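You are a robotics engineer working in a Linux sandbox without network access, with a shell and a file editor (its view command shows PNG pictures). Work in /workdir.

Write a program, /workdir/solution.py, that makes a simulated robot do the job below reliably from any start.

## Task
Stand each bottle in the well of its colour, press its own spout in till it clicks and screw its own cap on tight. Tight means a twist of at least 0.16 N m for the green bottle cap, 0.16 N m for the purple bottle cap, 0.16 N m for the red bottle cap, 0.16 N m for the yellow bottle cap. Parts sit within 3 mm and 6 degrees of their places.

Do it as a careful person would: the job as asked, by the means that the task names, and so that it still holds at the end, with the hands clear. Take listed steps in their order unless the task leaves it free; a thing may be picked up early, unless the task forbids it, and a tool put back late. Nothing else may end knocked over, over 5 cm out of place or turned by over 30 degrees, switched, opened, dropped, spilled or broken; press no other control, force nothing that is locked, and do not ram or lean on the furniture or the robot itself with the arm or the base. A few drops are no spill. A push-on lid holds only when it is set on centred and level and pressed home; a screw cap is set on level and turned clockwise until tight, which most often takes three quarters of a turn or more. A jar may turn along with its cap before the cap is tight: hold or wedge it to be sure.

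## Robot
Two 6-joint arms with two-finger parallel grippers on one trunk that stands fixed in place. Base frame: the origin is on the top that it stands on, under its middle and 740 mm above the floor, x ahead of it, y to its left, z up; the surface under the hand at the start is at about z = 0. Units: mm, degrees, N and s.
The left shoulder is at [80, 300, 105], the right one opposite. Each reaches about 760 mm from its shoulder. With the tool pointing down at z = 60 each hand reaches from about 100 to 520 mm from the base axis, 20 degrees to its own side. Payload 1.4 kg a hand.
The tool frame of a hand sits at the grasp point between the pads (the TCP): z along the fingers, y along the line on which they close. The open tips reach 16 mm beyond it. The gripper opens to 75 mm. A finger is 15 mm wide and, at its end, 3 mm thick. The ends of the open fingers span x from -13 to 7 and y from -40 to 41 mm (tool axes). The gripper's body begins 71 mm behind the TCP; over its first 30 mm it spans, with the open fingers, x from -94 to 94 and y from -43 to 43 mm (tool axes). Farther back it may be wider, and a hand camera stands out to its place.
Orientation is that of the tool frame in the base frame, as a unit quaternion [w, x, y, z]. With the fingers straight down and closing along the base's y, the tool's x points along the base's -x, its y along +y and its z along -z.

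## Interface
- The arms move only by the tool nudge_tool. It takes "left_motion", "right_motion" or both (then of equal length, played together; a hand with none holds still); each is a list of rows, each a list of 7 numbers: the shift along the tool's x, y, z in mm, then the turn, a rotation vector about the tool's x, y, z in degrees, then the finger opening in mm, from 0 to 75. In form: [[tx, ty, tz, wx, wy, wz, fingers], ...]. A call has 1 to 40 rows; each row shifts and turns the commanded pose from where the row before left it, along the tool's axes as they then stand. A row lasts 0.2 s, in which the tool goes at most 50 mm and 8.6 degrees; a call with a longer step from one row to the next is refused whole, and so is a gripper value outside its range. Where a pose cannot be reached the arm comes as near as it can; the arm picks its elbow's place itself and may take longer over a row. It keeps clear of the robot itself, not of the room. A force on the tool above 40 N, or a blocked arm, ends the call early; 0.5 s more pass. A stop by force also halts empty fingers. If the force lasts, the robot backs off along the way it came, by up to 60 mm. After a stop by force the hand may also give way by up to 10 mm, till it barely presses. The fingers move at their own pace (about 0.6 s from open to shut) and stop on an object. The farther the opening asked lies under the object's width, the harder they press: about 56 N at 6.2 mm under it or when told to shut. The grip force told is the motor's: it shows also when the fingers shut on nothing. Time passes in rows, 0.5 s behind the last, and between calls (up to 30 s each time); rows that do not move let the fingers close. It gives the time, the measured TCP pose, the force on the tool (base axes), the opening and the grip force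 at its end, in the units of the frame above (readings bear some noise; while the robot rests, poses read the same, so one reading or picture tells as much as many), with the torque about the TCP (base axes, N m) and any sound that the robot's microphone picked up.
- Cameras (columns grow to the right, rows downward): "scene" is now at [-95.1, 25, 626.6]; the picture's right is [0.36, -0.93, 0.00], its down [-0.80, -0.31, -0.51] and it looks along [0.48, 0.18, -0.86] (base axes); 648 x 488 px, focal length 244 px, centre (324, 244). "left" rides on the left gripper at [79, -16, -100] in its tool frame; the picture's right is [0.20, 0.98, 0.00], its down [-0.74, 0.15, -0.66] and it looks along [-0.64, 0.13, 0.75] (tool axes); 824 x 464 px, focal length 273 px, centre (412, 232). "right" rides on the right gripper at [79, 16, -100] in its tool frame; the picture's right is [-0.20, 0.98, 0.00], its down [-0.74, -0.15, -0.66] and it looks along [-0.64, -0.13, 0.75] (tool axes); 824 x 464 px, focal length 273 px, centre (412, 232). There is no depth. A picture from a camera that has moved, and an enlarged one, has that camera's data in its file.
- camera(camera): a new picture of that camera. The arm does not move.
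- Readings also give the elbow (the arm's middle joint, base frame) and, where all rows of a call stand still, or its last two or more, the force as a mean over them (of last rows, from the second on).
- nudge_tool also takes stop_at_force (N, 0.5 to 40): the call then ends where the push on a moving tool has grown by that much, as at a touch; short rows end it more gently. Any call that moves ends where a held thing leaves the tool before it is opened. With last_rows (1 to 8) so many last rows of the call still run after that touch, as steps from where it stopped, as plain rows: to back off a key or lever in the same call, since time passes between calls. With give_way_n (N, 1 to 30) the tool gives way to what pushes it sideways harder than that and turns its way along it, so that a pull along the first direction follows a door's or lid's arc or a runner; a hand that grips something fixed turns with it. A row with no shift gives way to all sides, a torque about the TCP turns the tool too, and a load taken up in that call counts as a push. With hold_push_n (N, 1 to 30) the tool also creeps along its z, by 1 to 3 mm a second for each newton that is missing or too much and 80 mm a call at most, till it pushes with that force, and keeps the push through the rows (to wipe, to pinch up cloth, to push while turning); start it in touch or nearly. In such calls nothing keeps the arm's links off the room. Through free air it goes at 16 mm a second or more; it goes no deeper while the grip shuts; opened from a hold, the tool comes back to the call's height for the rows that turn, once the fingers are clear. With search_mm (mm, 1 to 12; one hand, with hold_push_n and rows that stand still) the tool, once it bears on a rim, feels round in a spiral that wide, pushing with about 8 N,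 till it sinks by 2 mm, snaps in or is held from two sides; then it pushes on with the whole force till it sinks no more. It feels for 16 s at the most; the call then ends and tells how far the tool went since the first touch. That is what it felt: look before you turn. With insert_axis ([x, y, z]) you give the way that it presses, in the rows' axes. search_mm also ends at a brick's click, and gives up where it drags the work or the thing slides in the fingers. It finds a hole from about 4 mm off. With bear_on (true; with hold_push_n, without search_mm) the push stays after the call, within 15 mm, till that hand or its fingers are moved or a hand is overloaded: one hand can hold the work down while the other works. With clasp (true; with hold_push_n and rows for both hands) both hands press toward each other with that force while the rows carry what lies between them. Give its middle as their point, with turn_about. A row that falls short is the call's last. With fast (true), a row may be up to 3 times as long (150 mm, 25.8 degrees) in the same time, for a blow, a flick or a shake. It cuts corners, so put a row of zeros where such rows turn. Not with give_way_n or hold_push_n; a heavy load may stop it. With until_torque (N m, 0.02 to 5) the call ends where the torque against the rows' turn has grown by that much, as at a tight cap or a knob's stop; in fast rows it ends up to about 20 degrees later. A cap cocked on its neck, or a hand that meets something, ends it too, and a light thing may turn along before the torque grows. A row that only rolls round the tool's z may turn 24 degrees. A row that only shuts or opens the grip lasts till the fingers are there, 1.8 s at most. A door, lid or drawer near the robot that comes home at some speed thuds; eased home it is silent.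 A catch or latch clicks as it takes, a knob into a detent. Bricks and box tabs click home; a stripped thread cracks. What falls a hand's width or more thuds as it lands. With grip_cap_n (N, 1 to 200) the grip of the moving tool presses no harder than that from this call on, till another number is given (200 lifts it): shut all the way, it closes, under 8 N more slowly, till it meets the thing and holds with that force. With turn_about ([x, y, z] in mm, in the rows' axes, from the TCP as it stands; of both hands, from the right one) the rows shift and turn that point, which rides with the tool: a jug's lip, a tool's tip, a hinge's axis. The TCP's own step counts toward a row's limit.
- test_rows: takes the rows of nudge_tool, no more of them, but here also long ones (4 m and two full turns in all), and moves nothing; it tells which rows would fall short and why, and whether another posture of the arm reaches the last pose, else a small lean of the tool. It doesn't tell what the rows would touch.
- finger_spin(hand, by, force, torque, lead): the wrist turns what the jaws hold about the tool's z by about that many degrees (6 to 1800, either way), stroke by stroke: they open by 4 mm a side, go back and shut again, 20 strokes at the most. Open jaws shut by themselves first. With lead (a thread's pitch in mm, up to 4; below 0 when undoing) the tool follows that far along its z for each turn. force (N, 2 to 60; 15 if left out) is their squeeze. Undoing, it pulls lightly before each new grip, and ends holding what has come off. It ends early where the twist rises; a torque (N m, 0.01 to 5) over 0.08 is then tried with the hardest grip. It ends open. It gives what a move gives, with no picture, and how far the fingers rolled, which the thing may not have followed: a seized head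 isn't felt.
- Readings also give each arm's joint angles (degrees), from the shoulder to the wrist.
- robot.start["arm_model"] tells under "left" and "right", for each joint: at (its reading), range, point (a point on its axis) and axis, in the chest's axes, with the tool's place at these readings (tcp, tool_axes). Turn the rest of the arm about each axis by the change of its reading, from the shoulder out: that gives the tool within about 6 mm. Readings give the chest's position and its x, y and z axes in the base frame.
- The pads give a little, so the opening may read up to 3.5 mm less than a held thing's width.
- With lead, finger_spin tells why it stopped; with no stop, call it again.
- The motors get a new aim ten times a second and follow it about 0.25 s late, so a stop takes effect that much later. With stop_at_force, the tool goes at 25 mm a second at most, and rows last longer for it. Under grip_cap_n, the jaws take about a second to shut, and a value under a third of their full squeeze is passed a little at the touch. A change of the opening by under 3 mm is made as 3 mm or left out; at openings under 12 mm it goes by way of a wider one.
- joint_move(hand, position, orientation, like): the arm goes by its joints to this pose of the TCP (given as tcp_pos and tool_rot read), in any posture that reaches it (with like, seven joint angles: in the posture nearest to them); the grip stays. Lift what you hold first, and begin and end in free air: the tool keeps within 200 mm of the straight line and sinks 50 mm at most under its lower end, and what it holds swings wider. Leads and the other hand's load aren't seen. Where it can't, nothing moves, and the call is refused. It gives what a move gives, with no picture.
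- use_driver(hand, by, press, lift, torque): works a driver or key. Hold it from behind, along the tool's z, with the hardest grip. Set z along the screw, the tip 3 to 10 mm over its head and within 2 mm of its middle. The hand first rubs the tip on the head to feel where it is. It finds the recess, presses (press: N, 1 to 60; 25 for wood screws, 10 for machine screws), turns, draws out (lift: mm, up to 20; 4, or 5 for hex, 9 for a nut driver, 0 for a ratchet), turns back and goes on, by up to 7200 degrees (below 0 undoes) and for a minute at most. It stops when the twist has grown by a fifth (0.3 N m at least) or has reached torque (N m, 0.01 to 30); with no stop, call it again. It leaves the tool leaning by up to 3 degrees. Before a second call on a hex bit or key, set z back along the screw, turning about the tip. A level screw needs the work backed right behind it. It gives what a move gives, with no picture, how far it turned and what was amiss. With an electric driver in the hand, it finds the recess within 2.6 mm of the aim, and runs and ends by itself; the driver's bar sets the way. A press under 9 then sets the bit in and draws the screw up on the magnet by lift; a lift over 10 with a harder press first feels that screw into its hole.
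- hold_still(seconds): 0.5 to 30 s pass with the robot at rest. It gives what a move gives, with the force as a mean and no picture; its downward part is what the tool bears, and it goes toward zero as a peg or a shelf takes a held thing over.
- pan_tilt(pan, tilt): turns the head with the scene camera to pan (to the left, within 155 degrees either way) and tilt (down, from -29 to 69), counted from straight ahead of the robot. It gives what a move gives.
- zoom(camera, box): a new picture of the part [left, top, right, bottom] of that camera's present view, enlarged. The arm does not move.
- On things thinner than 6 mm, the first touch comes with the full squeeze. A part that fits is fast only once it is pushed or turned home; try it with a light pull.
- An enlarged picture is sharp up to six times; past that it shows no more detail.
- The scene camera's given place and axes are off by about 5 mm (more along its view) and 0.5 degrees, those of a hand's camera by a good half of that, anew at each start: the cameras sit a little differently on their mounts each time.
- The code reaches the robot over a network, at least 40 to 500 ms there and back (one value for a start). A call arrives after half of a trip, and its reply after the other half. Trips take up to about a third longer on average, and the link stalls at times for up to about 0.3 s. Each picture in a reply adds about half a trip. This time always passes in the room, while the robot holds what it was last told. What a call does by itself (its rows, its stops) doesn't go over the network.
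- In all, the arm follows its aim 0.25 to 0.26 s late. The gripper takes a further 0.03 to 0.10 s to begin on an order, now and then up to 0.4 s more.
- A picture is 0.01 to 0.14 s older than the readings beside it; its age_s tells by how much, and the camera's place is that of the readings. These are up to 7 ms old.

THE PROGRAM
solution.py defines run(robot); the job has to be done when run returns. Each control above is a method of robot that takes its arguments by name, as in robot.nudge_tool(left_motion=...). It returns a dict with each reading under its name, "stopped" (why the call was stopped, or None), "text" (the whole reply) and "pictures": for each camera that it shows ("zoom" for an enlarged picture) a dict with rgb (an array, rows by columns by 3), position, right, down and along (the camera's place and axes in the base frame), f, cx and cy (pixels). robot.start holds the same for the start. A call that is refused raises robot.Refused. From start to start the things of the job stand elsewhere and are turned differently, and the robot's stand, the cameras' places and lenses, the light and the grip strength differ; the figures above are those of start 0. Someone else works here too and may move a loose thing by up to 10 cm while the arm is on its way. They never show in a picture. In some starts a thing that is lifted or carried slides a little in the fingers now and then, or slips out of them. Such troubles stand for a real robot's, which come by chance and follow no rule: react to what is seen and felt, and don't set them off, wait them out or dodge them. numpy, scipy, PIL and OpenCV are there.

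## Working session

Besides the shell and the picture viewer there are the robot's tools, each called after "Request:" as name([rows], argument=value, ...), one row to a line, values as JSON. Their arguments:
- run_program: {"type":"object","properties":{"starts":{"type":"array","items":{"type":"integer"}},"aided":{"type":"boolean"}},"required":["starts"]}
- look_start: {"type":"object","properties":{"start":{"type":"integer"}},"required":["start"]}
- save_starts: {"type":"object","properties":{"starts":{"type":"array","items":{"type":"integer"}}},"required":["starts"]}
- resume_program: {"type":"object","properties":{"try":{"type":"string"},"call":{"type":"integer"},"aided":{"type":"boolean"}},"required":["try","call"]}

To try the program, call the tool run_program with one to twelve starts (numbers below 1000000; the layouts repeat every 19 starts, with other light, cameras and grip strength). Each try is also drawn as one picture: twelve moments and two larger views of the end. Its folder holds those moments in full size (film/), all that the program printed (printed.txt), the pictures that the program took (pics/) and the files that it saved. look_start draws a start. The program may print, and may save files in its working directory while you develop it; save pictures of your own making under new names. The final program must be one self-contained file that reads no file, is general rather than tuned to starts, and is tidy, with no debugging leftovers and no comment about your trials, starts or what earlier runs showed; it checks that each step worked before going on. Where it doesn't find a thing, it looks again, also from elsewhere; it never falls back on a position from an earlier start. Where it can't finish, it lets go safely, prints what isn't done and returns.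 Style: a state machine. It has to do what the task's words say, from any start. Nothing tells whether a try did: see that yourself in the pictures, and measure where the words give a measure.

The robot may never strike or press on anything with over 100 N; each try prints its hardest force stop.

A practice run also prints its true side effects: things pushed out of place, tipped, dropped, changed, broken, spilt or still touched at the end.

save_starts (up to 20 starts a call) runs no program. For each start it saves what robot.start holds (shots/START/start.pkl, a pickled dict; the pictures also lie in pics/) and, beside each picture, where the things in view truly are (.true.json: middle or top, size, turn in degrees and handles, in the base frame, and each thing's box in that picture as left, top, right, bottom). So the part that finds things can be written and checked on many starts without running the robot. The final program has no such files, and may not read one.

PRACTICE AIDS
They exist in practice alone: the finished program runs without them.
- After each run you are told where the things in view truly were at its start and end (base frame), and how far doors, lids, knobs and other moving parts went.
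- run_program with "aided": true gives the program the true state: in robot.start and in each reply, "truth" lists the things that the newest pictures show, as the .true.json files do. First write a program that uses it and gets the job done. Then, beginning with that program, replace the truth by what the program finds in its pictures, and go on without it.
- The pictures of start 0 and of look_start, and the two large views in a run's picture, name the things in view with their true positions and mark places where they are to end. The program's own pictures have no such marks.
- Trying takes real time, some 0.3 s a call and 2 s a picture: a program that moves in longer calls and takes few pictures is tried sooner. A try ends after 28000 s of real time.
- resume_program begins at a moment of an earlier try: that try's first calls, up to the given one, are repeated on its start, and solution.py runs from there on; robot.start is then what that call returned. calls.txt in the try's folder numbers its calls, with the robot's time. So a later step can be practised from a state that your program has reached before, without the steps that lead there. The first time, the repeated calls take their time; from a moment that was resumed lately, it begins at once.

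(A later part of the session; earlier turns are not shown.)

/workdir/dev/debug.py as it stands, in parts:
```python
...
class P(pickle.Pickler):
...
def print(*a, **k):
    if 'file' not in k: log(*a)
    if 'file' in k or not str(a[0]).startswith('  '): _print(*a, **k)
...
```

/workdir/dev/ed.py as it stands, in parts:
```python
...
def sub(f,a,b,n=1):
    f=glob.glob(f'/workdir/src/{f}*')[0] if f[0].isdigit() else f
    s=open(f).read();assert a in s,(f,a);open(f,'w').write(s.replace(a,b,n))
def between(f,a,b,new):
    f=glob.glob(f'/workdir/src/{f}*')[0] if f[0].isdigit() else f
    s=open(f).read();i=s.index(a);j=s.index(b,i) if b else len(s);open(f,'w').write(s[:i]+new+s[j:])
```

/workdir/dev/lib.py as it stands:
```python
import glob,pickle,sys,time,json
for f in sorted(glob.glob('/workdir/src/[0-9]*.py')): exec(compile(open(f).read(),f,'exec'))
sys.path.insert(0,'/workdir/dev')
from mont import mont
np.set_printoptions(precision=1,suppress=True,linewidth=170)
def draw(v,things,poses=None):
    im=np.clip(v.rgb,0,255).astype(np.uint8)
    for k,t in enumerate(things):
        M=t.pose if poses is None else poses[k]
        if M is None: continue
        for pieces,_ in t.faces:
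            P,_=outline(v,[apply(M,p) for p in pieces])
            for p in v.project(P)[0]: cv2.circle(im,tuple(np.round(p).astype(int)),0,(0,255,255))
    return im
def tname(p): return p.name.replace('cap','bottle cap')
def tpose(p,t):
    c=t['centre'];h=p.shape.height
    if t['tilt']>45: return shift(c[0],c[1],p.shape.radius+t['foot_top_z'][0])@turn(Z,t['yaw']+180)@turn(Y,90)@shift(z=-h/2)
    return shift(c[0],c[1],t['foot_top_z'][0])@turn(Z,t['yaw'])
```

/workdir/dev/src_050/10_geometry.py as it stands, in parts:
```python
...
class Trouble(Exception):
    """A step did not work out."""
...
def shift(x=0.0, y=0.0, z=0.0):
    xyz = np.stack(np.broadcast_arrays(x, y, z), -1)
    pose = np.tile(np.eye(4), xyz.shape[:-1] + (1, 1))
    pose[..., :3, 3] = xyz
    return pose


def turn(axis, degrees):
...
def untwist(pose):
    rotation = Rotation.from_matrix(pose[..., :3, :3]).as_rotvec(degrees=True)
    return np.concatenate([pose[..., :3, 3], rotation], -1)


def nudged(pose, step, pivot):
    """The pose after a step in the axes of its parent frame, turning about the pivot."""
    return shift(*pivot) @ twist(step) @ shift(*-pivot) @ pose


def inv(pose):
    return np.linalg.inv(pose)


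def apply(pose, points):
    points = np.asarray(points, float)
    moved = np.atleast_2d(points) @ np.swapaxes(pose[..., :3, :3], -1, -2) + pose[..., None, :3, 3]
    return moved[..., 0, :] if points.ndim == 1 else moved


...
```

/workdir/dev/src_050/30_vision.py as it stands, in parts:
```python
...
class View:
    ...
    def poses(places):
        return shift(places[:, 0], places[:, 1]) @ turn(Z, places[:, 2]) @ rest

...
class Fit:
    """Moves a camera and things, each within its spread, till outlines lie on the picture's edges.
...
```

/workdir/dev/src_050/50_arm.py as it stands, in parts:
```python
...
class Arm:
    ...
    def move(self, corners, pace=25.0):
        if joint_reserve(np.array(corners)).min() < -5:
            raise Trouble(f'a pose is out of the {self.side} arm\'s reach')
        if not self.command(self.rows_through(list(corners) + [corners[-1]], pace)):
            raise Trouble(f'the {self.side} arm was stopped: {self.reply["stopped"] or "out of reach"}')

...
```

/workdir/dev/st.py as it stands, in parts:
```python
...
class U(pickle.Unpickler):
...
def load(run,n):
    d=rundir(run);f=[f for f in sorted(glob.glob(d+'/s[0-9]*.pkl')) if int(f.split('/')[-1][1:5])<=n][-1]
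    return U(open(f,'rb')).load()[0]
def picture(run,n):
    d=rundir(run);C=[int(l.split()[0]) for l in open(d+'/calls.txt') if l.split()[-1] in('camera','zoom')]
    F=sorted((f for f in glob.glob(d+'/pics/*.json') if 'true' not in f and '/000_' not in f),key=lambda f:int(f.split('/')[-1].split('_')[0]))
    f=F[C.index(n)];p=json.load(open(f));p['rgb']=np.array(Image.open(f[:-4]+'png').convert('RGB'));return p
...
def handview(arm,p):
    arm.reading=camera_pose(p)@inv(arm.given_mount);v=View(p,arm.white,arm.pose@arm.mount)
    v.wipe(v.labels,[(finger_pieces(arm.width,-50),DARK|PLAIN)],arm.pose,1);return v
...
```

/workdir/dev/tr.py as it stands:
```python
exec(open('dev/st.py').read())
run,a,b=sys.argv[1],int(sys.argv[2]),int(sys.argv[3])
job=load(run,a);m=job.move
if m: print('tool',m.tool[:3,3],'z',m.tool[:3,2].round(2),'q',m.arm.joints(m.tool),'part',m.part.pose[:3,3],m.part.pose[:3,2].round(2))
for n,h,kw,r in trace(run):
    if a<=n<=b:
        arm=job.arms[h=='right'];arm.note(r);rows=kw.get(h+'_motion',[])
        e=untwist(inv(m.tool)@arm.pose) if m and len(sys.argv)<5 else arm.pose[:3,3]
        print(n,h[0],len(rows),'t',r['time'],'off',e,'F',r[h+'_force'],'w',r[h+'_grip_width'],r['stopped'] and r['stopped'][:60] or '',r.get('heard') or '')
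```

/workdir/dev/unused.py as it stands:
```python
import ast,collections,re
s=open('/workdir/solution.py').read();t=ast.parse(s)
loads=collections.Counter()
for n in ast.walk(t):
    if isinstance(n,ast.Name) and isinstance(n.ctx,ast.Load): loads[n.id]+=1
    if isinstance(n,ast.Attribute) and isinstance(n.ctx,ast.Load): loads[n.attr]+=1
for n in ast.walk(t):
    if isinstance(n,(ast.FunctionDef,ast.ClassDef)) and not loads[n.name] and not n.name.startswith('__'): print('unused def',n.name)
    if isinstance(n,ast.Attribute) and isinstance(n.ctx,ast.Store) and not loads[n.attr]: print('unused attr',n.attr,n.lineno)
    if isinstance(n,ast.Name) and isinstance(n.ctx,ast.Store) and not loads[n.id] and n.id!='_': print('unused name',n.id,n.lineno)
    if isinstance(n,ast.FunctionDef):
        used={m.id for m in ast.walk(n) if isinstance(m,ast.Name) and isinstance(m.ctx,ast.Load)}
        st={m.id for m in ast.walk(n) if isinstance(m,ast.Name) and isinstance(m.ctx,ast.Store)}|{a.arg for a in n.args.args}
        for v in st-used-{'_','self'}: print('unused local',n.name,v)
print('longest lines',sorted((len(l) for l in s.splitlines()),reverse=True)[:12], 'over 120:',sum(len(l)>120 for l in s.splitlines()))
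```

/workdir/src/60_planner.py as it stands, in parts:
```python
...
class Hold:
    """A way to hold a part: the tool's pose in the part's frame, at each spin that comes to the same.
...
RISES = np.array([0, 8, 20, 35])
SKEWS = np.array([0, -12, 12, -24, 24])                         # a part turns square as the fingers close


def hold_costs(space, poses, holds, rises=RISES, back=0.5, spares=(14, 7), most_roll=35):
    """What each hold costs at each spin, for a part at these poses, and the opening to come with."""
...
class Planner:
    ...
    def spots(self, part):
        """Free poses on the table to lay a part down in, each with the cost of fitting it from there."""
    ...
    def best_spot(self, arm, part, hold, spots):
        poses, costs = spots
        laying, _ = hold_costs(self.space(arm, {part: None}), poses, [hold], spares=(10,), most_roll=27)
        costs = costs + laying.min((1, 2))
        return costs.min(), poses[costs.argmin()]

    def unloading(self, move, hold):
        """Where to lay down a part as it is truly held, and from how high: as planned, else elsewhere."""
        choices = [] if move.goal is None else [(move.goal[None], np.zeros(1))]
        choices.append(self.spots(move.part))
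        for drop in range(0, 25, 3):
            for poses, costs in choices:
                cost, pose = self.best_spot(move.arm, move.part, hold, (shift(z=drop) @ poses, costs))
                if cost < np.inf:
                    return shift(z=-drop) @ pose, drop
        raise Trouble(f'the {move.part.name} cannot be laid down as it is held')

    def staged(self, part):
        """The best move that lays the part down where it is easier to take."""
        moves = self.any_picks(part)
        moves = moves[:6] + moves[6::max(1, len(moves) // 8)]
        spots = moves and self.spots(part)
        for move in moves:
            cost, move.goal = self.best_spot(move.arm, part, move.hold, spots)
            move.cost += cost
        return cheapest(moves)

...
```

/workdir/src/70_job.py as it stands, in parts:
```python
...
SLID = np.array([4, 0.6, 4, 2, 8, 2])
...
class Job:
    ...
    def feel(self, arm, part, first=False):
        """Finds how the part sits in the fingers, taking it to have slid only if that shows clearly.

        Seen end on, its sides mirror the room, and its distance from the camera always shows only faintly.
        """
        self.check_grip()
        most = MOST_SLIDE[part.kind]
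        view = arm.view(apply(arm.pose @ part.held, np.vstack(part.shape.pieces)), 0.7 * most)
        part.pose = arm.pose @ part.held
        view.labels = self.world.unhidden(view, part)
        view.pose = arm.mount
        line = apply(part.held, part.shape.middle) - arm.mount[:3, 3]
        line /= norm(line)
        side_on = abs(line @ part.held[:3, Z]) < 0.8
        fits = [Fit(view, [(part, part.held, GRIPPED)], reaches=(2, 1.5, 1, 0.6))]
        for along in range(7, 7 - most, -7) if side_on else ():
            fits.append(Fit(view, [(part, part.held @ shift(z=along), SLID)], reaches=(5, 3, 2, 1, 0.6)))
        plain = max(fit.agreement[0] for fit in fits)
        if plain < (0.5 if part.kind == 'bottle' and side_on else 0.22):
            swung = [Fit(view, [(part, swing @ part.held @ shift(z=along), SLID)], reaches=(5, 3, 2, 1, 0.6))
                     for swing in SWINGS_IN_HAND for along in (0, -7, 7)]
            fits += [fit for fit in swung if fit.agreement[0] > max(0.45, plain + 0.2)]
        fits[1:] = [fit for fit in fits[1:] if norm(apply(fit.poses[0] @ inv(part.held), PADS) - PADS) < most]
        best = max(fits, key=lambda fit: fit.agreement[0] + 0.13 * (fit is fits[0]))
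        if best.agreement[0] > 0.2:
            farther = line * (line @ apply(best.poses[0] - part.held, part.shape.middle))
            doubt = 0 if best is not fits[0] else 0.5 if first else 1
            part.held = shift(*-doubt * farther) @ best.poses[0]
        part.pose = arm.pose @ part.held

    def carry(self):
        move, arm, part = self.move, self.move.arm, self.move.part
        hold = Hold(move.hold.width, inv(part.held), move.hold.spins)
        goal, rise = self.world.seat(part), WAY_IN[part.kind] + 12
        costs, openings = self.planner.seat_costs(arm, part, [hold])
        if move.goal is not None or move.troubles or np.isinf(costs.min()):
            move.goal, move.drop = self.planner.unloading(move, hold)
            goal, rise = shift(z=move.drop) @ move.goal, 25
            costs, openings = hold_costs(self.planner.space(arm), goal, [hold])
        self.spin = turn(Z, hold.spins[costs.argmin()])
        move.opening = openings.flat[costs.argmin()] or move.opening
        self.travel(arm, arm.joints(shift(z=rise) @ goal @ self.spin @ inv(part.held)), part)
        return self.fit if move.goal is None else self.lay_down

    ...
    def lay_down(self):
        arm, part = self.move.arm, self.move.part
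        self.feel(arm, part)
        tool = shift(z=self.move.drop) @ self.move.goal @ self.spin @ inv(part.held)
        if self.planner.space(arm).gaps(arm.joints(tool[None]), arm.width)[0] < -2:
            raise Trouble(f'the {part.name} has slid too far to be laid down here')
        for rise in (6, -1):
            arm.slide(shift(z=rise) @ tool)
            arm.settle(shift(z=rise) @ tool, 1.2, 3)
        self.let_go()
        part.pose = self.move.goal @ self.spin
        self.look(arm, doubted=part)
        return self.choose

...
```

View /workdir/v/m.png

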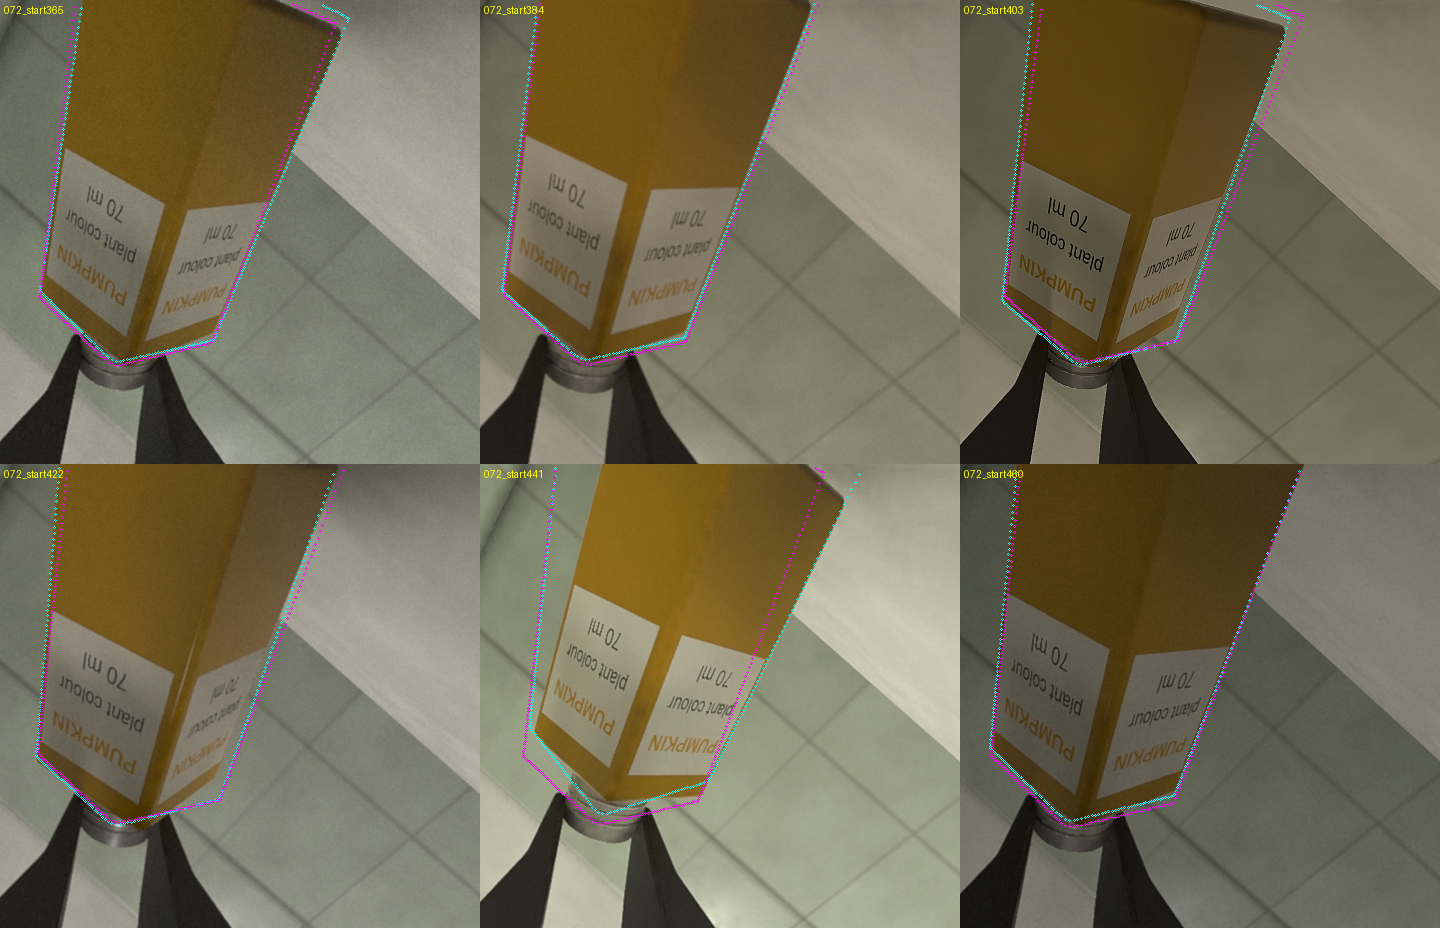

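```bash
cd /workdir && grep -n "class Fit" -A62 src/30_vision.py
```

```text
247:class Fit:
248-    """Moves a camera and things, each within its spread, till outlines lie on the picture's edges.
249-
250-    `poses` and `agreement` (the share of the outline that was met) follow the order of
251-    `guesses`, which are (thing, pose, spread); `step` and `covariance` are the camera's.
252-    """
253-
254-    def __init__(self, view, guesses, camera_covariance=np.diag(FIXED**2), reaches=(5, 3, 2, 1, 1),
255-                 first=np.zeros(6)):
256-        start = view.pose
257-        self.poses = [pose for _, pose, _ in guesses]
258-        pivots = [start[:3, 3]] + [apply(pose, thing.shape.middle) for thing, pose, _ in guesses]
259-        prior = np.diag(np.concatenate([np.zeros(6)] + [spread**-2.0 for _, _, spread in guesses]))
260-        prior[:6, :6] = inv(camera_covariance)
261-        steps = np.append(first, np.zeros(len(prior) - 6))
262-        view.pose = nudged(start, first, pivots[0])
263-        for reach in reaches:
264-            rows, gaps, self.agreement = [np.zeros((0, len(prior)))], [[]], []
265-            for i, (thing, _, _) in enumerate(guesses, 1):
266-                points, ways, gap, in_sight = outline_misses(view, thing, self.poses[i - 1], reach)
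267-                row = np.zeros((len(gap), len(prior)))
268-                for k, sign in ((0, -1), (i, 1)):
269-                    lever = points - pivots[k] - steps[6 * k:6 * k + 3]
270-                    row[:, 6 * k:6 * k + 6] = sign * np.hstack([ways, np.radians(np.cross(lever, ways))])
271-                slack = 0.5 + 0.5 * view.project(pivots[i])[1] / view.f
272-                met = np.nansum(np.exp(-0.5 * (gap / slack)**2))
273-                self.agreement.append(met / max((0.5 + 0.5 * in_sight).sum(), 50))
274-                rows.append(row[np.isfinite(gap)])
275-                gaps.append(gap[np.isfinite(gap)])
276-            rows, gaps, change = np.vstack(rows), np.concatenate(gaps), np.zeros(len(prior))
277-            for tolerance in reach * np.array([1, 0.5, 0.3, 0.3]):
278-                weights = 1 / (1 + ((gaps - rows @ change) / tolerance)**2)**2
279-                weights /= EDGE_STRETCH * max(EDGE_NOISE, reach / 8)**2
280-                information = prior + rows.T @ (weights[:, None] * rows)
281-                change = np.linalg.solve(information, rows.T @ (weights * gaps) - prior @ steps)
282-            steps += change
283-            view.pose, *self.poses = (nudged(pose, step, pivot) for pose, step, pivot in zip(
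284-                [start] + [pose for _, pose, _ in guesses], steps.reshape(-1, 6), pivots))
285-        self.step, self.covariance = steps[:6], inv(information)[:6, :6]
286-        self.camera, view.pose = view.pose, start
287-
288-
289-def rib_contrast(view, cap, pose):
290-    """Above 0 if the cap's ribs are at the end that this pose takes for the open one."""
291-    eye = apply(inv(pose), view.pose[:3, 3])
292-    angle = np.arctan2(eye[1], eye[0]) + np.radians(np.arange(-51, 52, 1.5))
293-    roughness = []
294-    for heights in (np.arange(3, 19), np.arange(26, 42)):
295-        points = np.column_stack([np.tile(16 * np.cos(angle), 16), np.tile(16 * np.sin(angle), 16),
296-                                  np.repeat(heights, len(angle))])
297-        pixels = view.project(apply(pose, points))[0].reshape(16, -1, 2)
298-        own = (sample(view.labels, pixels, cv2.INTER_NEAREST) == cap.bits) & view.shows(pixels)
299-        lines = sample(view.rgb, pixels).sum(2).reshape(2, 8, -1).mean(1)
300-        own = own.reshape(2, 8, -1).all(1)
301-        bends = np.abs(lines[:, :-8] - 2 * lines[:, 4:-4] + lines[:, 8:])[own[:, :-8] & own[:, 4:-4] & own[:, 8:]]
302-        if len(bends) < 30:
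303-            return 0.0
304-        roughness.append(np.percentile(bends, 60) + 1)
305-    return np.log(roughness[0] / roughness[1])
306-
307-
308-def take_picture(robot, camera, pose, points=None, margin=0.0):
309-    """A camera's whole picture, or the part that shows the points with a margin, enlarged."""
```

```bash
cd /workdir && cat > /tmp/a.py <<'E'
exec(open('dev/st.py').read())
for run,n in (('072_start441',187),('057',273)):
    j=U(open(glob.glob(f'runs/{run}*/s{n:04d}_carry.pkl')[0],'rb')).load()[0];m=j.move;p,a=m.part,m.arm
    if run=='057':
        f='runs/057_start194/pics/311_zoom.json';P=json.load(open(f));P['rgb']=np.array(Image.open(f[:-4]+'png').convert('RGB'))
    else: P=picture(run,n)
    v=handview(a,P);v.pose=a.mount;H=m.hold.held;neck=np.array([0,0,84.]);R=[]
    for zz in (-18,-12,-6,0,6,12,18):
      for yy in (-20,0,20):
        for al in (0,-7,7):
          for nm,S in (('S',SLID),('W',np.array([4,.6,4,4,8,4]))):
            f=Fit(v,[(p,turn(Z,zz)@turn(Y,yy)@H@shift(z=al),S)],reaches=(5,3,2,1,.6));M=f.poses[0]
            R.append((round(f.agreement[0],2),nm,zz,yy,al,str(apply(M,neck)-apply(H,neck)),str(untwist(M@inv(H))[3:])))
    print(run)
    for nm in 'SW':
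        for r in sorted((r for r in R if r[1]==nm),reverse=True)[:5]: print('  ',*r)
E
python /tmp/a.py
```

```text
072_start441
   0.64 S 6 0 -7 [2.4 0.  2.6] [-0.4 -4.   6.7]
   0.62 S 6 -20 -7 [2.4 0.  2.6] [ 0.3 -4.   6.8]
   0.6 S 6 0 0 [ 1.2 -0.1  5.5] [-1.2 -1.6  6.6]
   0.52 S 12 -20 0 [1.8 0.5 2. ] [ 4.9 -8.5  9.1]
   0.51 S 6 -20 0 [ 1.7 -0.   2. ] [ 0.6 -7.3  6.8]
   0.64 W 6 0 -7 [ 2.4 -0.   2.6] [-0.6 -4.   6.7]
   0.6 W 6 -20 -7 [ 2.3 -0.1  2.9] [-1.  -3.9  6.7]
   0.58 W 6 0 0 [ 1.3 -0.2  5.2] [-1.8 -1.9  6.6]
   0.54 W 6 -20 0 [ 1.2 -0.5  4.3] [-3.1 -5.2  6.6]
   0.53 W 12 -20 0 [1.2 1.3 3.6] [ 4.3 -6.2  7.8]
057
   0.76 S 12 -20 0 [2.  0.1 7.1] [ 4.1 -7.8  8.3]
   0.75 S 12 -20 -7 [2.2 0.2 7.1] [ 4.8 -7.7  8.3]
   0.72 S 6 0 0 [ 1.6 -0.1  7.6] [-0.9 -8.   7.5]
   0.72 S 6 0 -7 [ 1.8 -0.1  7.5] [-0.2 -8.   7.5]
   0.72 S 6 -20 -7 [ 1.7 -0.1  7.5] [ 0.9 -8.   7.8]
   0.78 W 12 -20 -7 [2.8 0.4 6.6] [ 8.1 -7.1  8.6]
   0.77 W 12 0 0 [3.1 0.6 6.2] [ 9.5 -6.8  8.6]
   0.77 W 12 -20 0 [2.3 0.2 7.4] [ 6.2 -7.   8.5]
   0.76 W 6 0 0 [1.8 0.3 7.7] [ 2.7 -7.5  7.6]
   0.76 W 6 0 -7 [2.4 0.5 7.2] [ 6.6 -6.7  8.1]
```

```bash
cd /workdir && grep -n "def nudged" -A5 src/10_geometry.py && cat > /tmp/e10.py <<'E'
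exec(open('dev/ed.py').read())
sub('70',"""        for along in range(7, 7 - most, -7) if side_on else ():
            fits.append(Fit(view, [(part, part.held @ shift(z=along), SLID)], reaches=(5, 3, 2, 1, 0.6)))
""","""        rolls = turn(Z, np.unique(self.move.hold.roll * np.array([-0.5, -0.25, 0, 0.25])))
        for along in range(7, 7 - most, -7) if side_on else ():
            fits += [Fit(view, [(part, roll @ part.held @ shift(z=along), SLID)], reaches=(5, 3, 2, 1, 0.6))
                     for roll in rolls]
""")
sub('70',"move.goal, move.drop = self.planner.unloading(move, hold)","move.goal, move.drop, hold = self.planner.unloading(move, hold)")
sub('70',"self.spin = turn(Z, hold.spins[costs.argmin()])","self.spin = hold.tools[costs.argmin()] @ part.held")
sub('70',"        part.pose = self.move.goal @ self.spin\n","        part.pose = self.move.goal\n")
between('60',"    def unloading(","    def staged(",'''    def unloading(self, move, hold):
        """Where to lay down a part as it is truly held, from how high, and the hold to reckon with for that."""
        choices = [] if move.goal is None else [(move.goal[None], np.zeros(1))]
        choices.append(self.spots(move.part))
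        middle = apply(hold.held, move.part.shape.middle)
        for drop, slant in WAYS_DOWN:
            slanted = Hold(hold.width, inv(nudged(hold.held, slant * np.eye(6)[3 + Y], middle)), hold.spins)
            for poses, costs in choices:
                cost, pose = self.best_spot(move.arm, move.part, slanted, (shift(z=drop) @ poses, costs))
                if cost < np.inf:
                    return shift(z=-drop) @ pose, drop, slanted
        raise Trouble(f'the {move.part.name} cannot be laid down as it is held')

''')
sub('60',"""SKEWS = np.array([0, -12, 12, -24, 24])                         # a part turns square as the fingers close
""","""SKEWS = np.array([0, -12, 12, -24, 24])                         # a part turns square as the fingers close
# To leave the hand room, a part may be let go a little above the table, or aslant: it rights itself.
WAYS_DOWN = [(drop, 0) for drop in range(0, 15, 3)] + [(drop, slant) for drop in (3, 12, 21) for slant in (-12, 12)]
""")
E
python /tmp/e10.py && sed -n '/def unloading/,/def staged/p' src/60_planner.py | tail -5 && python build.py --resume 072_start441 187 --first carry --stop "state=='choose'"
```

```text
57:def nudged(pose, step, pivot):
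58-    """The pose after a step in the axes of its parent frame, turning about the pivot."""
59-    return shift(*pivot) @ twist(step) @ shift(*-pivot) @ pose
60-
61-
62-def inv(pose):
                if cost < np.inf:
                    return shift(z=-drop) @ pose, drop, slanted
        raise Trouble(f'the {move.part.name} cannot be laid down as it is held')

    def staged(self, part):
['/workdir/runs/072_start441/s0187_carry.pkl', '/workdir/runs/072_start441/s0187_recover.pkl']
```

Request:
resume_program(try="072_start441", call=187)

```text
start 441: the program ran to its end; ended at 388 s after 13 calls; force stops 0; side effects: none; picture: runs/073_start441/film.png
truly, at the start (base frame, mm): green bottle middle [294.0, 461.0, 44.0], turned 31.0 degrees; purple bottle middle [659.0, 442.0, 44.0], turned -116.0 degrees; red bottle middle [363.0, 351.0, 44.0], turned 180.0 degrees; green spout middle [297.0, 141.0, 11.0], turned -116.0 degrees; green bottle cap middle [560.0, 96.0, 16.0], turned 51.0 degrees; purple spout middle [324.0, -50.0, 11.0], turned -56.0 degrees; purple bottle cap middle [264.0, 241.0, 16.0], turned 139.0 degrees; red spout middle [492.0, 9.0, 11.0], turned -106.0 degrees; red bottle cap middle [359.0, 249.0, 16.0], turned 14.0 degrees; yellow spout middle [509.0, 365.0, 11.0], turned -144.0 degrees; yellow bottle cap middle [237.0, -170.0, 16.0], turned -142.0 degrees; spout board middle [175.0, 23.0, 8.0], turned -135.0 degrees; bottle leaflet middle [675.0, -52.0, 133.0], turned -141.0 degrees
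truly, at the end (base frame, mm): green bottle middle [527.0, 261.0, 52.0], turned -45.0 degrees; purple bottle middle [477.0, 211.0, 52.0], turned -135.0 degrees; yellow bottle middle [434.0, -20.0, 44.0], turned 10.0 degrees; green spout middle [297.0, 141.0, 11.0], turned -116.0 degrees; green bottle cap middle [560.0, 96.0, 16.0], turned 51.0 degrees; purple spout middle [324.0, -50.0, 11.0], turned -56.0 degrees; purple bottle cap middle [264.0, 241.0, 16.0], turned 139.0 degrees; red spout middle [492.0, 9.0, 11.0], turned -106.0 degrees; red bottle cap middle [359.0, 249.0, 16.0], turned 14.0 degrees; yellow bottle cap middle [237.0, -170.0, 16.0], turned -142.0 degrees; bottle leaflet middle [675.0, -52.0, 133.0], turned -141.0 degrees; spout board middle [175.0, 23.0, 8.0], turned -135.0 degrees
calls 200 done gb pb rb
```

```bash
cd /workdir && grep -v "\] fit" runs/073*/log.txt | cut -c1-160; python dev/tr.py 073 188 215 x | cut -c1-130 | tail -16
```

```text
[187] == carry t=0 cpu=0
[189] == lay_down t=375 cpu=1
[200] == choose t=0 cpu=2
tool [797.7 481.8  86.6] z [ 0.9  0.3 -0.1] q [ 13.   78.3 -60.2 -13.8   6.6 -24.2] part [776.3 465.2  15.1] [0.1 0.5 0.9]
188 l 40 t 368.6 off [638.6  85.1 154.1] F [2.8, -0.3, -0.9] w 21.8  
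189 l 27 t 374.8 off [420.8 -15.  117.4] F [1.7, -0.9, -1.2] w 21.6  
191 l 4 t 377.0 off [417.5 -14.   99.5] F [-1.6, 1.0, -1.4] w 21.6  
192 l 2 t 378.2 off [418.5 -14.8 102.2] F [-0.1, 0.4, -1.7] w 21.6  
193 l 2 t 379.4 off [420.5 -15.6 106.4] F [0.6, 0.3, -1.7] w 21.6  
194 l 2 t 380.6 off [420.5 -16.4 108.4] F [0.5, -1.0, -0.8] w 21.6  
195 l 2 t 381.8 off [420.8 -16.3 107.7] F [-0.5, -0.2, 0.2] w 21.6  
196 l 2 t 382.9 off [421.  -16.1 103.5] F [-0.5, 0.2, -1.0] w 21.6  
197 l 2 t 384.2 off [419.2 -14.8  96.7] F [-0.5, 0.0, -0.2] w 21.6  
198 l 3 t 385.8 off [419.5 -14.4  96.6] F [-0.1, 0.1, -0.2] w 35.7  
199 l 6 t 387.8 off [420.  -15.4 135.4] F [-0.3, 0.5, -1.0] w 35.7  
```

```bash
cd /workdir && rm -rf runs/03[0-6]_* runs/05[3-9]_* runs/06[02-9]_* runs/07[01]_* && python dev/unused.py; python build.py
```

```text
unused def persistent_id
unused local persistent_id s
unused def persistent_load
unused local persistent_load s
longest lines [32313, 294, 240, 207, 187, 156, 156, 124, 121, 120, 120, 120] over 120: 9
```

Request:
run_program(starts=[199,200,201,202,203,204,205,207,208,209,210,225])

```text
start 199: the program ran to its end; ended at 1733 s after 923 calls; force stops 0; side effects: none; picture: runs/074_start199/film.png
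truly, at the start (base frame, mm): green bottle middle [562.0, 421.0, 44.0], turned 115.0 degrees; purple bottle middle [764.0, 355.0, 44.0], turned -175.0 degrees; red bottle middle [678.0, 427.0, 44.0], turned 42.0 degrees; yellow bottle middle [630.0, 496.0, 44.0], turned 109.0 degrees; green spout middle [436.0, -165.0, 11.0], turned 36.0 degrees; green bottle cap middle [267.0, -57.0, 16.0], turned 112.0 degrees; purple spout middle [146.0, 125.0, 11.0], turned -179.0 degrees; purple bottle cap middle [479.0, 333.0, 16.0], turned -163.0 degrees; red spout middle [329.0, 222.0, 11.0], turned 156.0 degrees; red bottle cap middle [240.0, -112.0, 16.0], turned -44.0 degrees; yellow spout middle [476.0, 117.0, 11.0], turned -32.0 degrees; yellow bottle cap middle [403.0, -25.0, 16.0], turned -63.0 degrees; spout board middle [175.0, 23.0, 8.0], turned -135.0 degrees; bottle leaflet middle [725.0, 18.0, 133.0], turned -127.0 degrees
truly, at the end (base frame, mm): green bottle middle [527.0, 262.0, 52.0], turned 42.0 degrees; purple bottle middle [477.0, 211.0, 52.0], turned 132.0 degrees; red bottle middle [426.0, 160.0, 52.0], turned -48.0 degrees; yellow bottle middle [375.0, 109.0, 52.0], turned 42.0 degrees; green bottle cap middle [527.0, 262.0, 101.0], turned 164.0 degrees; purple bottle cap middle [477.0, 211.0, 101.0], turned 148.0 degrees; red bottle cap middle [426.0, 160.0, 101.0], turned -139.0 degrees; yellow bottle cap middle [375.0, 109.0, 101.0], turned -138.0 degrees
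carry: the left arm was stopped: stopped in row 5 (left hand): the held thing left the tool; the commanded pose is now the measured one
All bottles are in their wells, spouts in and caps tight.
calls 923 done gb pb rb yb gc pc rc yc gs ps rs ys

start 200: the program ran to its end; ended at 1731 s after 889 calls; force stops 0; side effects: none; picture: runs/074_start200/film.png
truly, at the start (base frame, mm): green bottle middle [620.0, 364.0, 44.0], turned 163.0 degrees; purple bottle middle [639.0, 194.0, 44.0], turned 137.0 degrees; red bottle middle [529.0, 61.0, 44.0], turned 83.0 degrees; yellow bottle middle [398.0, 288.0, 44.0], turned -106.0 degrees; green spout middle [157.0, -150.0, 11.0], turned 45.0 degrees; green bottle cap middle [398.0, -4.0, 16.0], turned 41.0 degrees; purple spout middle [148.0, 128.0, 11.0], turned 17.0 degrees; purple bottle cap middle [39.0, -138.0, 16.0], turned 52.0 degrees; red spout middle [317.0, 228.0, 11.0], turned 10.0 degrees; red bottle cap middle [240.0, -152.0, 16.0], turned 107.0 degrees; yellow spout middle [490.0, 130.0, 11.0], turned -26.0 degrees; yellow bottle cap middle [395.0, -169.0, 16.0], turned 97.0 degrees; bottle leaflet middle [688.0, -28.0, 133.0], turned -134.0 degrees; spout board middle [140.0, -13.0, 8.0], turned -135.0 degrees
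truly, at the end (base frame, mm): green bottle middle [493.0, 226.0, 52.0], turned 134.0 degrees; purple bottle middle [441.0, 175.0, 52.0], turned 132.0 degrees; red bottle middle [390.0, 124.0, 52.0], turned 42.0 degrees; yellow bottle middle [339.0, 74.0, 52.0], turned -138.0 degrees; green bottle cap middle [493.0, 226.0, 101.0], turned 165.0 degrees; purple bottle cap middle [441.0, 175.0, 101.0], turned 160.0 degrees; red bottle cap middle [390.0, 124.0, 101.0], turned -138.0 degrees; yellow bottle cap middle [339.0, 74.0, 101.0], turned -122.0 degrees
All bottles are in their wells, spouts in and caps tight.
calls 889 done gb pb rb yb gc pc rc yc gs ps rs ys

start 201: the program ran to its end; ended at 1762 s after 967 calls; force stops 0; side effects: none; picture: runs/074_start201/film.png
truly, at the start (base frame, mm): green bottle middle [710.0, 383.0, 44.0], turned -13.0 degrees; purple bottle middle [787.0, 237.0, 44.0], turned 112.0 degrees; red bottle middle [439.0, 294.0, 44.0], turned 54.0 degrees; yellow bottle middle [567.0, 173.0, 44.0], turned -116.0 degrees; green spout middle [83.0, -103.0, 11.0], turned 153.0 degrees; green bottle cap middle [344.0, 279.0, 16.0], turned 159.0 degrees; purple spout middle [304.0, -54.0, 11.0], turned 166.0 degrees; purple bottle cap middle [523.0, 117.0, 16.0], turned -137.0 degrees; red spout middle [396.0, 27.0, 11.0], turned 171.0 degrees; red bottle cap middle [201.0, -141.0, 16.0], turned -146.0 degrees; yellow spout middle [300.0, 186.0, 11.0], turned 77.0 degrees; yellow bottle cap middle [429.0, -25.0, 16.0], turned 26.0 degrees; bottle leaflet middle [587.0, -61.0, 133.0], turned -134.0 degrees; spout board middle [175.0, 23.0, 8.0], turned -135.0 degrees
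truly, at the end (base frame, mm): green bottle middle [528.0, 262.0, 52.0], turned -48.0 degrees; purple bottle middle [477.0, 211.0, 52.0], turned 42.0 degrees; red bottle middle [426.0, 160.0, 52.0], turned 42.0 degrees; yellow bottle middle [375.0, 109.0, 52.0], turned -137.0 degrees; green bottle cap middle [528.0, 262.0, 101.0], turned 163.0 degrees; purple bottle cap middle [477.0, 211.0, 101.0], turned 134.0 degrees; red bottle cap middle [426.0, 160.0, 101.0], turned -119.0 degrees; yellow bottle cap middle [375.0, 109.0, 101.0], turned 150.0 degrees
All bottles are in their wells, spouts in and caps tight.
calls 967 done gb pb rb yb gc pc rc yc gs ps rs ys

start 202: the program ran to its end; ended at 1678 s after 879 calls; force stops 0; side effects: none; picture: runs/074_start202/film.png
truly, at the start (base frame, mm): green bottle middle [615.0, 175.0, 44.0], turned 4.0 degrees; purple bottle middle [641.0, 244.0, 44.0], turned 10.0 degrees; red bottle middle [310.0, 143.0, 44.0], turned -157.0 degrees; green spout middle [225.0, -144.0, 11.0], turned -55.0 degrees; green bottle cap middle [446.0, -21.0, 16.0], turned -145.0 degrees; purple spout middle [253.0, -225.0, 11.0], turned -128.0 degrees; purple bottle cap middle [93.0, 133.0, 16.0], turned -135.0 degrees; red spout middle [230.0, -46.0, 11.0], turned -176.0 degrees; red bottle cap middle [315.0, -66.0, 16.0], turned 76.0 degrees; yellow spout middle [178.0, 110.0, 11.0], turned 95.0 degrees; yellow bottle cap middle [408.0, -80.0, 16.0], turned 128.0 degrees; spout board middle [105.0, -48.0, 8.0], turned -135.0 degrees; bottle leaflet middle [601.0, -123.0, 133.0], turned -129.0 degrees
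truly, at the end (base frame, mm): green bottle middle [457.0, 191.0, 52.0], turned -48.0 degrees; purple bottle middle [406.0, 140.0, 52.0], turned -48.0 degrees; red bottle middle [355.0, 89.0, 52.0], turned -138.0 degrees; yellow bottle middle [304.0, 38.0, 52.0], turned 43.0 degrees; green bottle cap middle [457.0, 191.0, 101.0], turned 134.0 degrees; purple bottle cap middle [406.0, 140.0, 101.0], turned 132.0 degrees; red bottle cap middle [355.0, 89.0, 101.0], turned -61.0 degrees; yellow bottle cap middle [304.0, 38.0, 101.0], turned -124.0 degrees
All bottles are in their wells, spouts in and caps tight.
calls 879 done gb pb rb yb gc pc rc yc gs ps rs ys

start 203: the program ran to its end; ended at 1732 s after 978 calls; force stops 0; side effects: none; picture: runs/074_start203/film.png
truly, at the start (base frame, mm): green bottle middle [567.0, 125.0, 44.0], turned 50.0 degrees; purple bottle middle [619.0, 86.0, 44.0], turned -44.0 degrees; red bottle middle [355.0, 255.0, 44.0], turned 75.0 degrees; yellow bottle middle [457.0, 355.0, 44.0], turned 121.0 degrees; green spout middle [370.0, 25.0, 11.0], turned 179.0 degrees; green bottle cap middle [267.0, 266.0, 16.0], turned -85.0 degrees; purple spout middle [290.0, -73.0, 11.0], turned -154.0 degrees; purple bottle cap middle [348.0, -130.0, 16.0], turned -57.0 degrees; red spout middle [90.0, -141.0, 11.0], turned 107.0 degrees; red bottle cap middle [359.0, -232.0, 16.0], turned -41.0 degrees; yellow spout middle [229.0, 317.0, 11.0], turned 45.0 degrees; yellow bottle cap middle [527.0, 59.0, 16.0], turned 25.0 degrees; spout board middle [175.0, 23.0, 8.0], turned -135.0 degrees
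truly, at the end (base frame, mm): green bottle middle [528.0, 261.0, 52.0], turned 44.0 degrees; purple bottle middle [477.0, 211.0, 52.0], turned -48.0 degrees; red bottle middle [426.0, 160.0, 52.0], turned 42.0 degrees; yellow bottle middle [375.0, 109.0, 52.0], turned 43.0 degrees; green bottle cap middle [528.0, 261.0, 101.0], turned 179.0 degrees; purple bottle cap middle [477.0, 211.0, 101.0], turned -153.0 degrees; red bottle cap middle [426.0, 160.0, 101.0], turned -140.0 degrees; yellow bottle cap middle [375.0, 109.0, 101.0], turned -63.0 degrees
screw: the turning of the purple cap was stopped
All bottles are in their wells, spouts in and caps tight.
calls 978 done gb pb rb yb gc pc rc yc gs ps rs ys

start 204: the program ran to its end; ended at 1802 s after 943 calls; force stops 0; side effects: none; picture: runs/074_start204/film.png
truly, at the start (base frame, mm): green bottle middle [28.0, 108.0, 44.0], turned -8.0 degrees; purple bottle middle [300.0, -156.0, 44.0], turned 180.0 degrees; red bottle middle [183.0, -34.0, 44.0], turned -176.0 degrees; yellow bottle middle [347.0, 31.0, 44.0], turned 109.0 degrees; green spout middle [545.0, -86.0, 11.0], turned -33.0 degrees; green bottle cap middle [766.0, -284.0, 16.0], turned -115.0 degrees; purple spout middle [474.0, -527.0, 11.0], turned -83.0 degrees; purple bottle cap middle [167.0, -132.0, 16.0], turned -45.0 degrees; red spout middle [468.0, -426.0, 11.0], turned 47.0 degrees; red bottle cap middle [707.0, -139.0, 16.0], turned -86.0 degrees; yellow spout middle [558.0, -277.0, 11.0], turned -144.0 degrees; yellow bottle cap middle [672.0, -365.0, 16.0], turned 128.0 degrees; spout board middle [543.0, -390.0, 8.0], turned -45.0 degrees; bottle leaflet middle [604.0, 138.0, 133.0],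 turned -43.0 degrees
truly, at the end (base frame, mm): green bottle middle [304.0, -38.0, 52.0], turned -138.0 degrees; purple bottle middle [355.0, -89.0, 52.0], turned -138.0 degrees; red bottle middle [406.0, -140.0, 52.0], turned 132.0 degrees; yellow bottle middle [457.0, -191.0, 52.0], turned 133.0 degrees; green bottle cap middle [304.0, -38.0, 101.0], turned -106.0 degrees; purple bottle cap middle [355.0, -89.0, 101.0], turned -106.0 degrees; red bottle cap middle [406.0, -140.0, 101.0], turned -62.0 degrees; yellow spout middle [457.0, -191.0, 102.0], turned -131.0 degrees; yellow bottle cap middle [457.0, -191.0, 101.0], turned 138.0 degrees; spout board middle [543.0, -390.0, 8.0], turned -45.0 degrees
All bottles are in their wells, spouts in and caps tight.
calls 943 done gb pb rb yb gc pc rc yc gs ps rs ys

start 205: the program ran to its end; ended at 1905 s after 939 calls; force stops 0; side effects: none; picture: runs/074_start205/film.png
truly, at the start (base frame, mm): green bottle middle [610.0, 255.0, 44.0], turned -156.0 degrees; purple bottle middle [475.0, 280.0, 44.0], turned 72.0 degrees; red bottle middle [526.0, 134.0, 44.0], turned 27.0 degrees; yellow bottle middle [725.0, 111.0, 44.0], turned 156.0 degrees; green spout middle [218.0, -48.0, 11.0], turned -88.0 degrees; green bottle cap middle [-5.0, -182.0, 16.0], turned 26.0 degrees; purple spout middle [218.0, -203.0, 11.0], turned -162.0 degrees; purple bottle cap middle [234.0, -117.0, 16.0], turned -110.0 degrees; red spout middle [307.0, 199.0, 11.0], turned 147.0 degrees; red bottle cap middle [409.0, -57.0, 16.0], turned 49.0 degrees; yellow spout middle [393.0, 191.0, 11.0], turned 69.0 degrees; yellow bottle cap middle [458.0, 8.0, 16.0], turned -17.0 degrees; bottle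 leaflet middle [600.0, -149.0, 133.0], turned -137.0 degrees; spout board middle [105.0, -48.0, 8.0], turned -135.0 degrees
truly, at the end (base frame, mm): green bottle middle [457.0, 191.0, 52.0], turned 132.0 degrees; purple bottle middle [406.0, 140.0, 52.0], turned 42.0 degrees; red bottle middle [355.0, 89.0, 52.0], turned 42.0 degrees; yellow bottle middle [304.0, 38.0, 52.0], turned 132.0 degrees; green bottle cap middle [457.0, 191.0, 101.0], turned 146.0 degrees; purple bottle cap middle [406.0, 140.0, 101.0], turned -153.0 degrees; red bottle cap middle [355.0, 89.0, 101.0], turned 161.0 degrees; yellow bottle cap middle [304.0, 38.0, 101.0], turned -169.0 degrees
grasp: the fingers closed to 23.0 mm on the yellow spout
All bottles are in their wells, spouts in and caps tight.
calls 939 done gb pb rb yb gc pc rc yc gs ps rs ys

start 207: the program ran to its end; ended at 1614 s after 826 calls; force stops 0; side effects: none; picture: runs/074_start207/film.png
truly, at the start (base frame, mm): green bottle middle [605.0, 400.0, 44.0], turned -162.0 degrees; purple bottle middle [330.0, 209.0, 44.0], turned 27.0 degrees; red bottle middle [433.0, 344.0, 44.0], turned -28.0 degrees; yellow bottle middle [313.0, 279.0, 44.0], turned 64.0 degrees; green spout middle [404.0, -107.0, 11.0], turned -69.0 degrees; green bottle cap middle [367.0, -156.0, 16.0], turned -123.0 degrees; purple spout middle [328.0, -106.0, 11.0], turned -29.0 degrees; purple bottle cap middle [260.0, -77.0, 16.0], turned 73.0 degrees; red spout middle [183.0, -148.0, 11.0], turned -94.0 degrees; red bottle cap middle [242.0, 228.0, 16.0], turned 69.0 degrees; yellow spout middle [545.0, 31.0, 11.0], turned -73.0 degrees; yellow bottle cap middle [438.0, 5.0, 16.0], turned 120.0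 degrees; bottle leaflet middle [676.0, -45.0, 133.0], turned -139.0 degrees; spout board middle [140.0, -13.0, 8.0], turned -135.0 degrees
truly, at the end (base frame, mm): green bottle middle [492.0, 226.0, 52.0], turned 132.0 degrees; purple bottle middle [441.0, 175.0, 52.0], turned 42.0 degrees; red bottle middle [390.0, 124.0, 52.0], turned -48.0 degrees; yellow bottle middle [339.0, 74.0, 52.0], turned 42.0 degrees; green bottle cap middle [492.0, 226.0, 101.0], turned 162.0 degrees; purple bottle cap middle [441.0, 175.0, 101.0], turned 146.0 degrees; red bottle cap middle [390.0, 124.0, 101.0], turned 147.0 degrees; yellow bottle cap middle [339.0, 74.0, 101.0], turned -122.0 degrees
All bottles are in their wells, spouts in and caps tight.
calls 826 done gb pb rb yb gc pc rc yc gs ps rs ys

start 208: the program ran to its end; ended at 2018 s after 886 calls; force stops 0; side effects: none; picture: runs/074_start208/film.png
truly, at the start (base frame, mm): green bottle middle [521.0, 347.0, 44.0], turned -99.0 degrees; purple bottle middle [678.0, 196.0, 44.0], turned -168.0 degrees; red bottle middle [445.0, 267.0, 44.0], turned -168.0 degrees; yellow bottle middle [349.0, 330.0, 44.0], turned 122.0 degrees; green spout middle [273.0, 295.0, 11.0], turned -175.0 degrees; green bottle cap middle [138.0, -121.0, 16.0], turned -83.0 degrees; purple spout middle [285.0, -3.0, 11.0], turned -38.0 degrees; purple bottle cap middle [346.0, -74.0, 16.0], turned -67.0 degrees; red spout middle [252.0, 181.0, 11.0], turned -13.0 degrees; red bottle cap middle [488.0, 102.0, 16.0], turned 161.0 degrees; yellow spout middle [170.0, 143.0, 11.0], turned -1.0 degrees; yellow bottle cap middle [471.0, 19.0, 16.0], turned 95.0 degrees; spout board middle [175.0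, 23.0, 8.0], turned -135.0 degrees; bottle leaflet middle [703.0, -14.0, 133.0], turned -127.0 degrees
truly, at the end (base frame, mm): green bottle middle [527.0, 262.0, 52.0], turned -138.0 degrees; purple bottle middle [477.0, 211.0, 52.0], turned 132.0 degrees; red bottle middle [426.0, 160.0, 52.0], turned 132.0 degrees; yellow bottle middle [375.0, 109.0, 52.0], turned 42.0 degrees; green bottle cap middle [527.0, 262.0, 101.0], turned 114.0 degrees; purple bottle cap middle [477.0, 211.0, 101.0], turned -148.0 degrees; red bottle cap middle [426.0, 160.0, 101.0], turned 134.0 degrees; yellow bottle cap middle [375.0, 109.0, 101.0], turned 161.0 degrees
All bottles are in their wells, spouts in and caps tight.
calls 886 done gb pb rb yb gc pc rc yc gs ps rs ys

start 209: the program ran to its end; ended at 1936 s after 961 calls; force stops 0; side effects: none; picture: runs/074_start209/film.png
truly, at the start (base frame, mm): green bottle middle [603.0, 465.0, 44.0], turned 75.0 degrees; purple bottle middle [599.0, 290.0, 44.0], turned -133.0 degrees; red bottle middle [306.0, 174.0, 44.0], turned 180.0 degrees; yellow bottle middle [714.0, 129.0, 44.0], turned -63.0 degrees; green spout middle [423.0, 56.0, 11.0], turned -80.0 degrees; green bottle cap middle [482.0, 36.0, 16.0], turned 28.0 degrees; purple spout middle [455.0, 103.0, 11.0], turned 150.0 degrees; purple bottle cap middle [585.0, 119.0, 16.0], turned -50.0 degrees; red spout middle [364.0, 3.0, 11.0], turned -162.0 degrees; red bottle cap middle [239.0, 224.0, 16.0], turned 122.0 degrees; yellow spout middle [262.0, -6.0, 11.0], turned 135.0 degrees; yellow bottle cap middle [204.0, -147.0, 16.0], turned -46.0 degrees; bottle leaflet middle [557.0, -139.0, 133.0], turned -129.0 degrees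; spout board middle [140.0, -13.0, 8.0], turned -135.0 degrees
truly, at the end (base frame, mm): green bottle middle [492.0, 226.0, 52.0], turned 42.0 degrees; purple bottle middle [441.0, 175.0, 52.0], turned -138.0 degrees; red bottle middle [390.0, 125.0, 52.0], turned 133.0 degrees; yellow bottle middle [339.0, 74.0, 52.0], turned -137.0 degrees; green bottle cap middle [492.0, 226.0, 101.0], turned 163.0 degrees; purple bottle cap middle [441.0, 175.0, 101.0], turned -141.0 degrees; red bottle cap middle [390.0, 125.0, 101.0], turned 118.0 degrees; yellow bottle cap middle [339.0, 74.0, 101.0], turned -124.0 degrees
All bottles are in their wells, spouts in and caps tight.
calls 961 done gb pb rb yb gc pc rc yc gs ps rs ys

start 210: the program ran to its end; ended at 1862 s after 956 calls; force stops 0; side effects: none; picture: runs/074_start210/film.png
truly, at the start (base frame, mm): green bottle middle [642.0, 331.0, 44.0], turned -105.0 degrees; purple bottle middle [497.0, 57.0, 44.0], turned 44.0 degrees; red bottle middle [495.0, 347.0, 44.0], turned 28.0 degrees; yellow bottle middle [366.0, 192.0, 44.0], turned 108.0 degrees; green spout middle [280.0, 144.0, 11.0], turned -3.0 degrees; green bottle cap middle [250.0, 200.0, 16.0], turned -116.0 degrees; purple spout middle [258.0, -192.0, 11.0], turned -5.0 degrees; purple bottle cap middle [371.0, 23.0, 16.0], turned -153.0 degrees; red spout middle [436.0, 7.0, 11.0], turned -89.0 degrees; red bottle cap middle [359.0, -212.0, 16.0], turned -107.0 degrees; yellow spout middle [335.0, 66.0, 24.0], turned 168.0 degrees; yellow bottle cap middle [410.0, -74.0, 16.0], turned -106.0 degrees; bottle leaflet middle [670.0, -80.0, 133.0], turned -136.0 degrees; spout board middle [140.0, -13.0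, 8.0], turned -135.0 degrees
truly, at the end (base frame, mm): green bottle middle [492.0, 226.0, 52.0], turned -137.0 degrees; purple bottle middle [441.0, 175.0, 52.0], turned 42.0 degrees; red bottle middle [390.0, 124.0, 52.0], turned -48.0 degrees; yellow bottle middle [339.0, 74.0, 52.0], turned 132.0 degrees; green bottle cap middle [492.0, 226.0, 101.0], turned 163.0 degrees; purple bottle cap middle [441.0, 175.0, 101.0], turned 163.0 degrees; red bottle cap middle [390.0, 124.0, 101.0], turned -120.0 degrees; yellow bottle cap middle [339.0, 74.0, 101.0], turned -123.0 degrees
lay_down: the right arm was stopped: stopped in row 4 (right hand): the held thing left the tool; the commanded pose is now the measured one
All bottles are in their wells, spouts in and caps tight.
calls 956 done gb pb rb yb gc pc rc yc gs ps rs ys

start 225: the program ran to its end; ended at 1843 s after 898 calls; force stops 0; side effects: none; picture: runs/074_start225/film.png
truly, at the start (base frame, mm): green bottle middle [179.0, 579.0, 44.0], turned -129.0 degrees; purple bottle middle [386.0, 621.0, 44.0], turned -41.0 degrees; red bottle middle [353.0, 286.0, 44.0], turned -140.0 degrees; yellow bottle middle [366.0, 554.0, 44.0], turned 98.0 degrees; green spout middle [285.0, 249.0, 24.0], turned 9.0 degrees; green bottle cap middle [393.0, 381.0, 16.0], turned 56.0 degrees; purple spout middle [338.0, 3.0, 11.0], turned 39.0 degrees; purple bottle cap middle [303.0, 95.0, 16.0], turned 101.0 degrees; red bottle cap middle [462.0, -87.0, 16.0], turned -138.0 degrees; yellow spout middle [359.0, 218.0, 11.0], turned 150.0 degrees; yellow bottle cap middle [66.0, 121.0, 16.0], turned -3.0 degrees; bottle leaflet middle [570.0, 274.0, 133.0], turned -85.0 degrees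; spout board middle [208.0, 40.0, 8.0], turned -90.0 degrees
truly, at the end (base frame, mm): green bottle middle [288.0, 458.0, 52.0], turned 177.0 degrees; purple bottle middle [288.0, 386.0, 52.0], turned -92.0 degrees; red bottle middle [288.0, 314.0, 52.0], turned 177.0 degrees; yellow bottle middle [288.0, 242.0, 52.0], turned 87.0 degrees; green bottle cap middle [288.0, 458.0, 101.0], turned 147.0 degrees; purple bottle cap middle [288.0, 386.0, 101.0], turned 146.0 degrees; red bottle cap middle [288.0, 314.0, 101.0], turned -97.0 degrees; yellow bottle cap middle [288.0, 242.0, 101.0], turned -153.0 degrees
All bottles are in their wells, spouts in and caps tight.
calls 898 done gb pb rb yb gc pc rc yc gs ps rs ys
```

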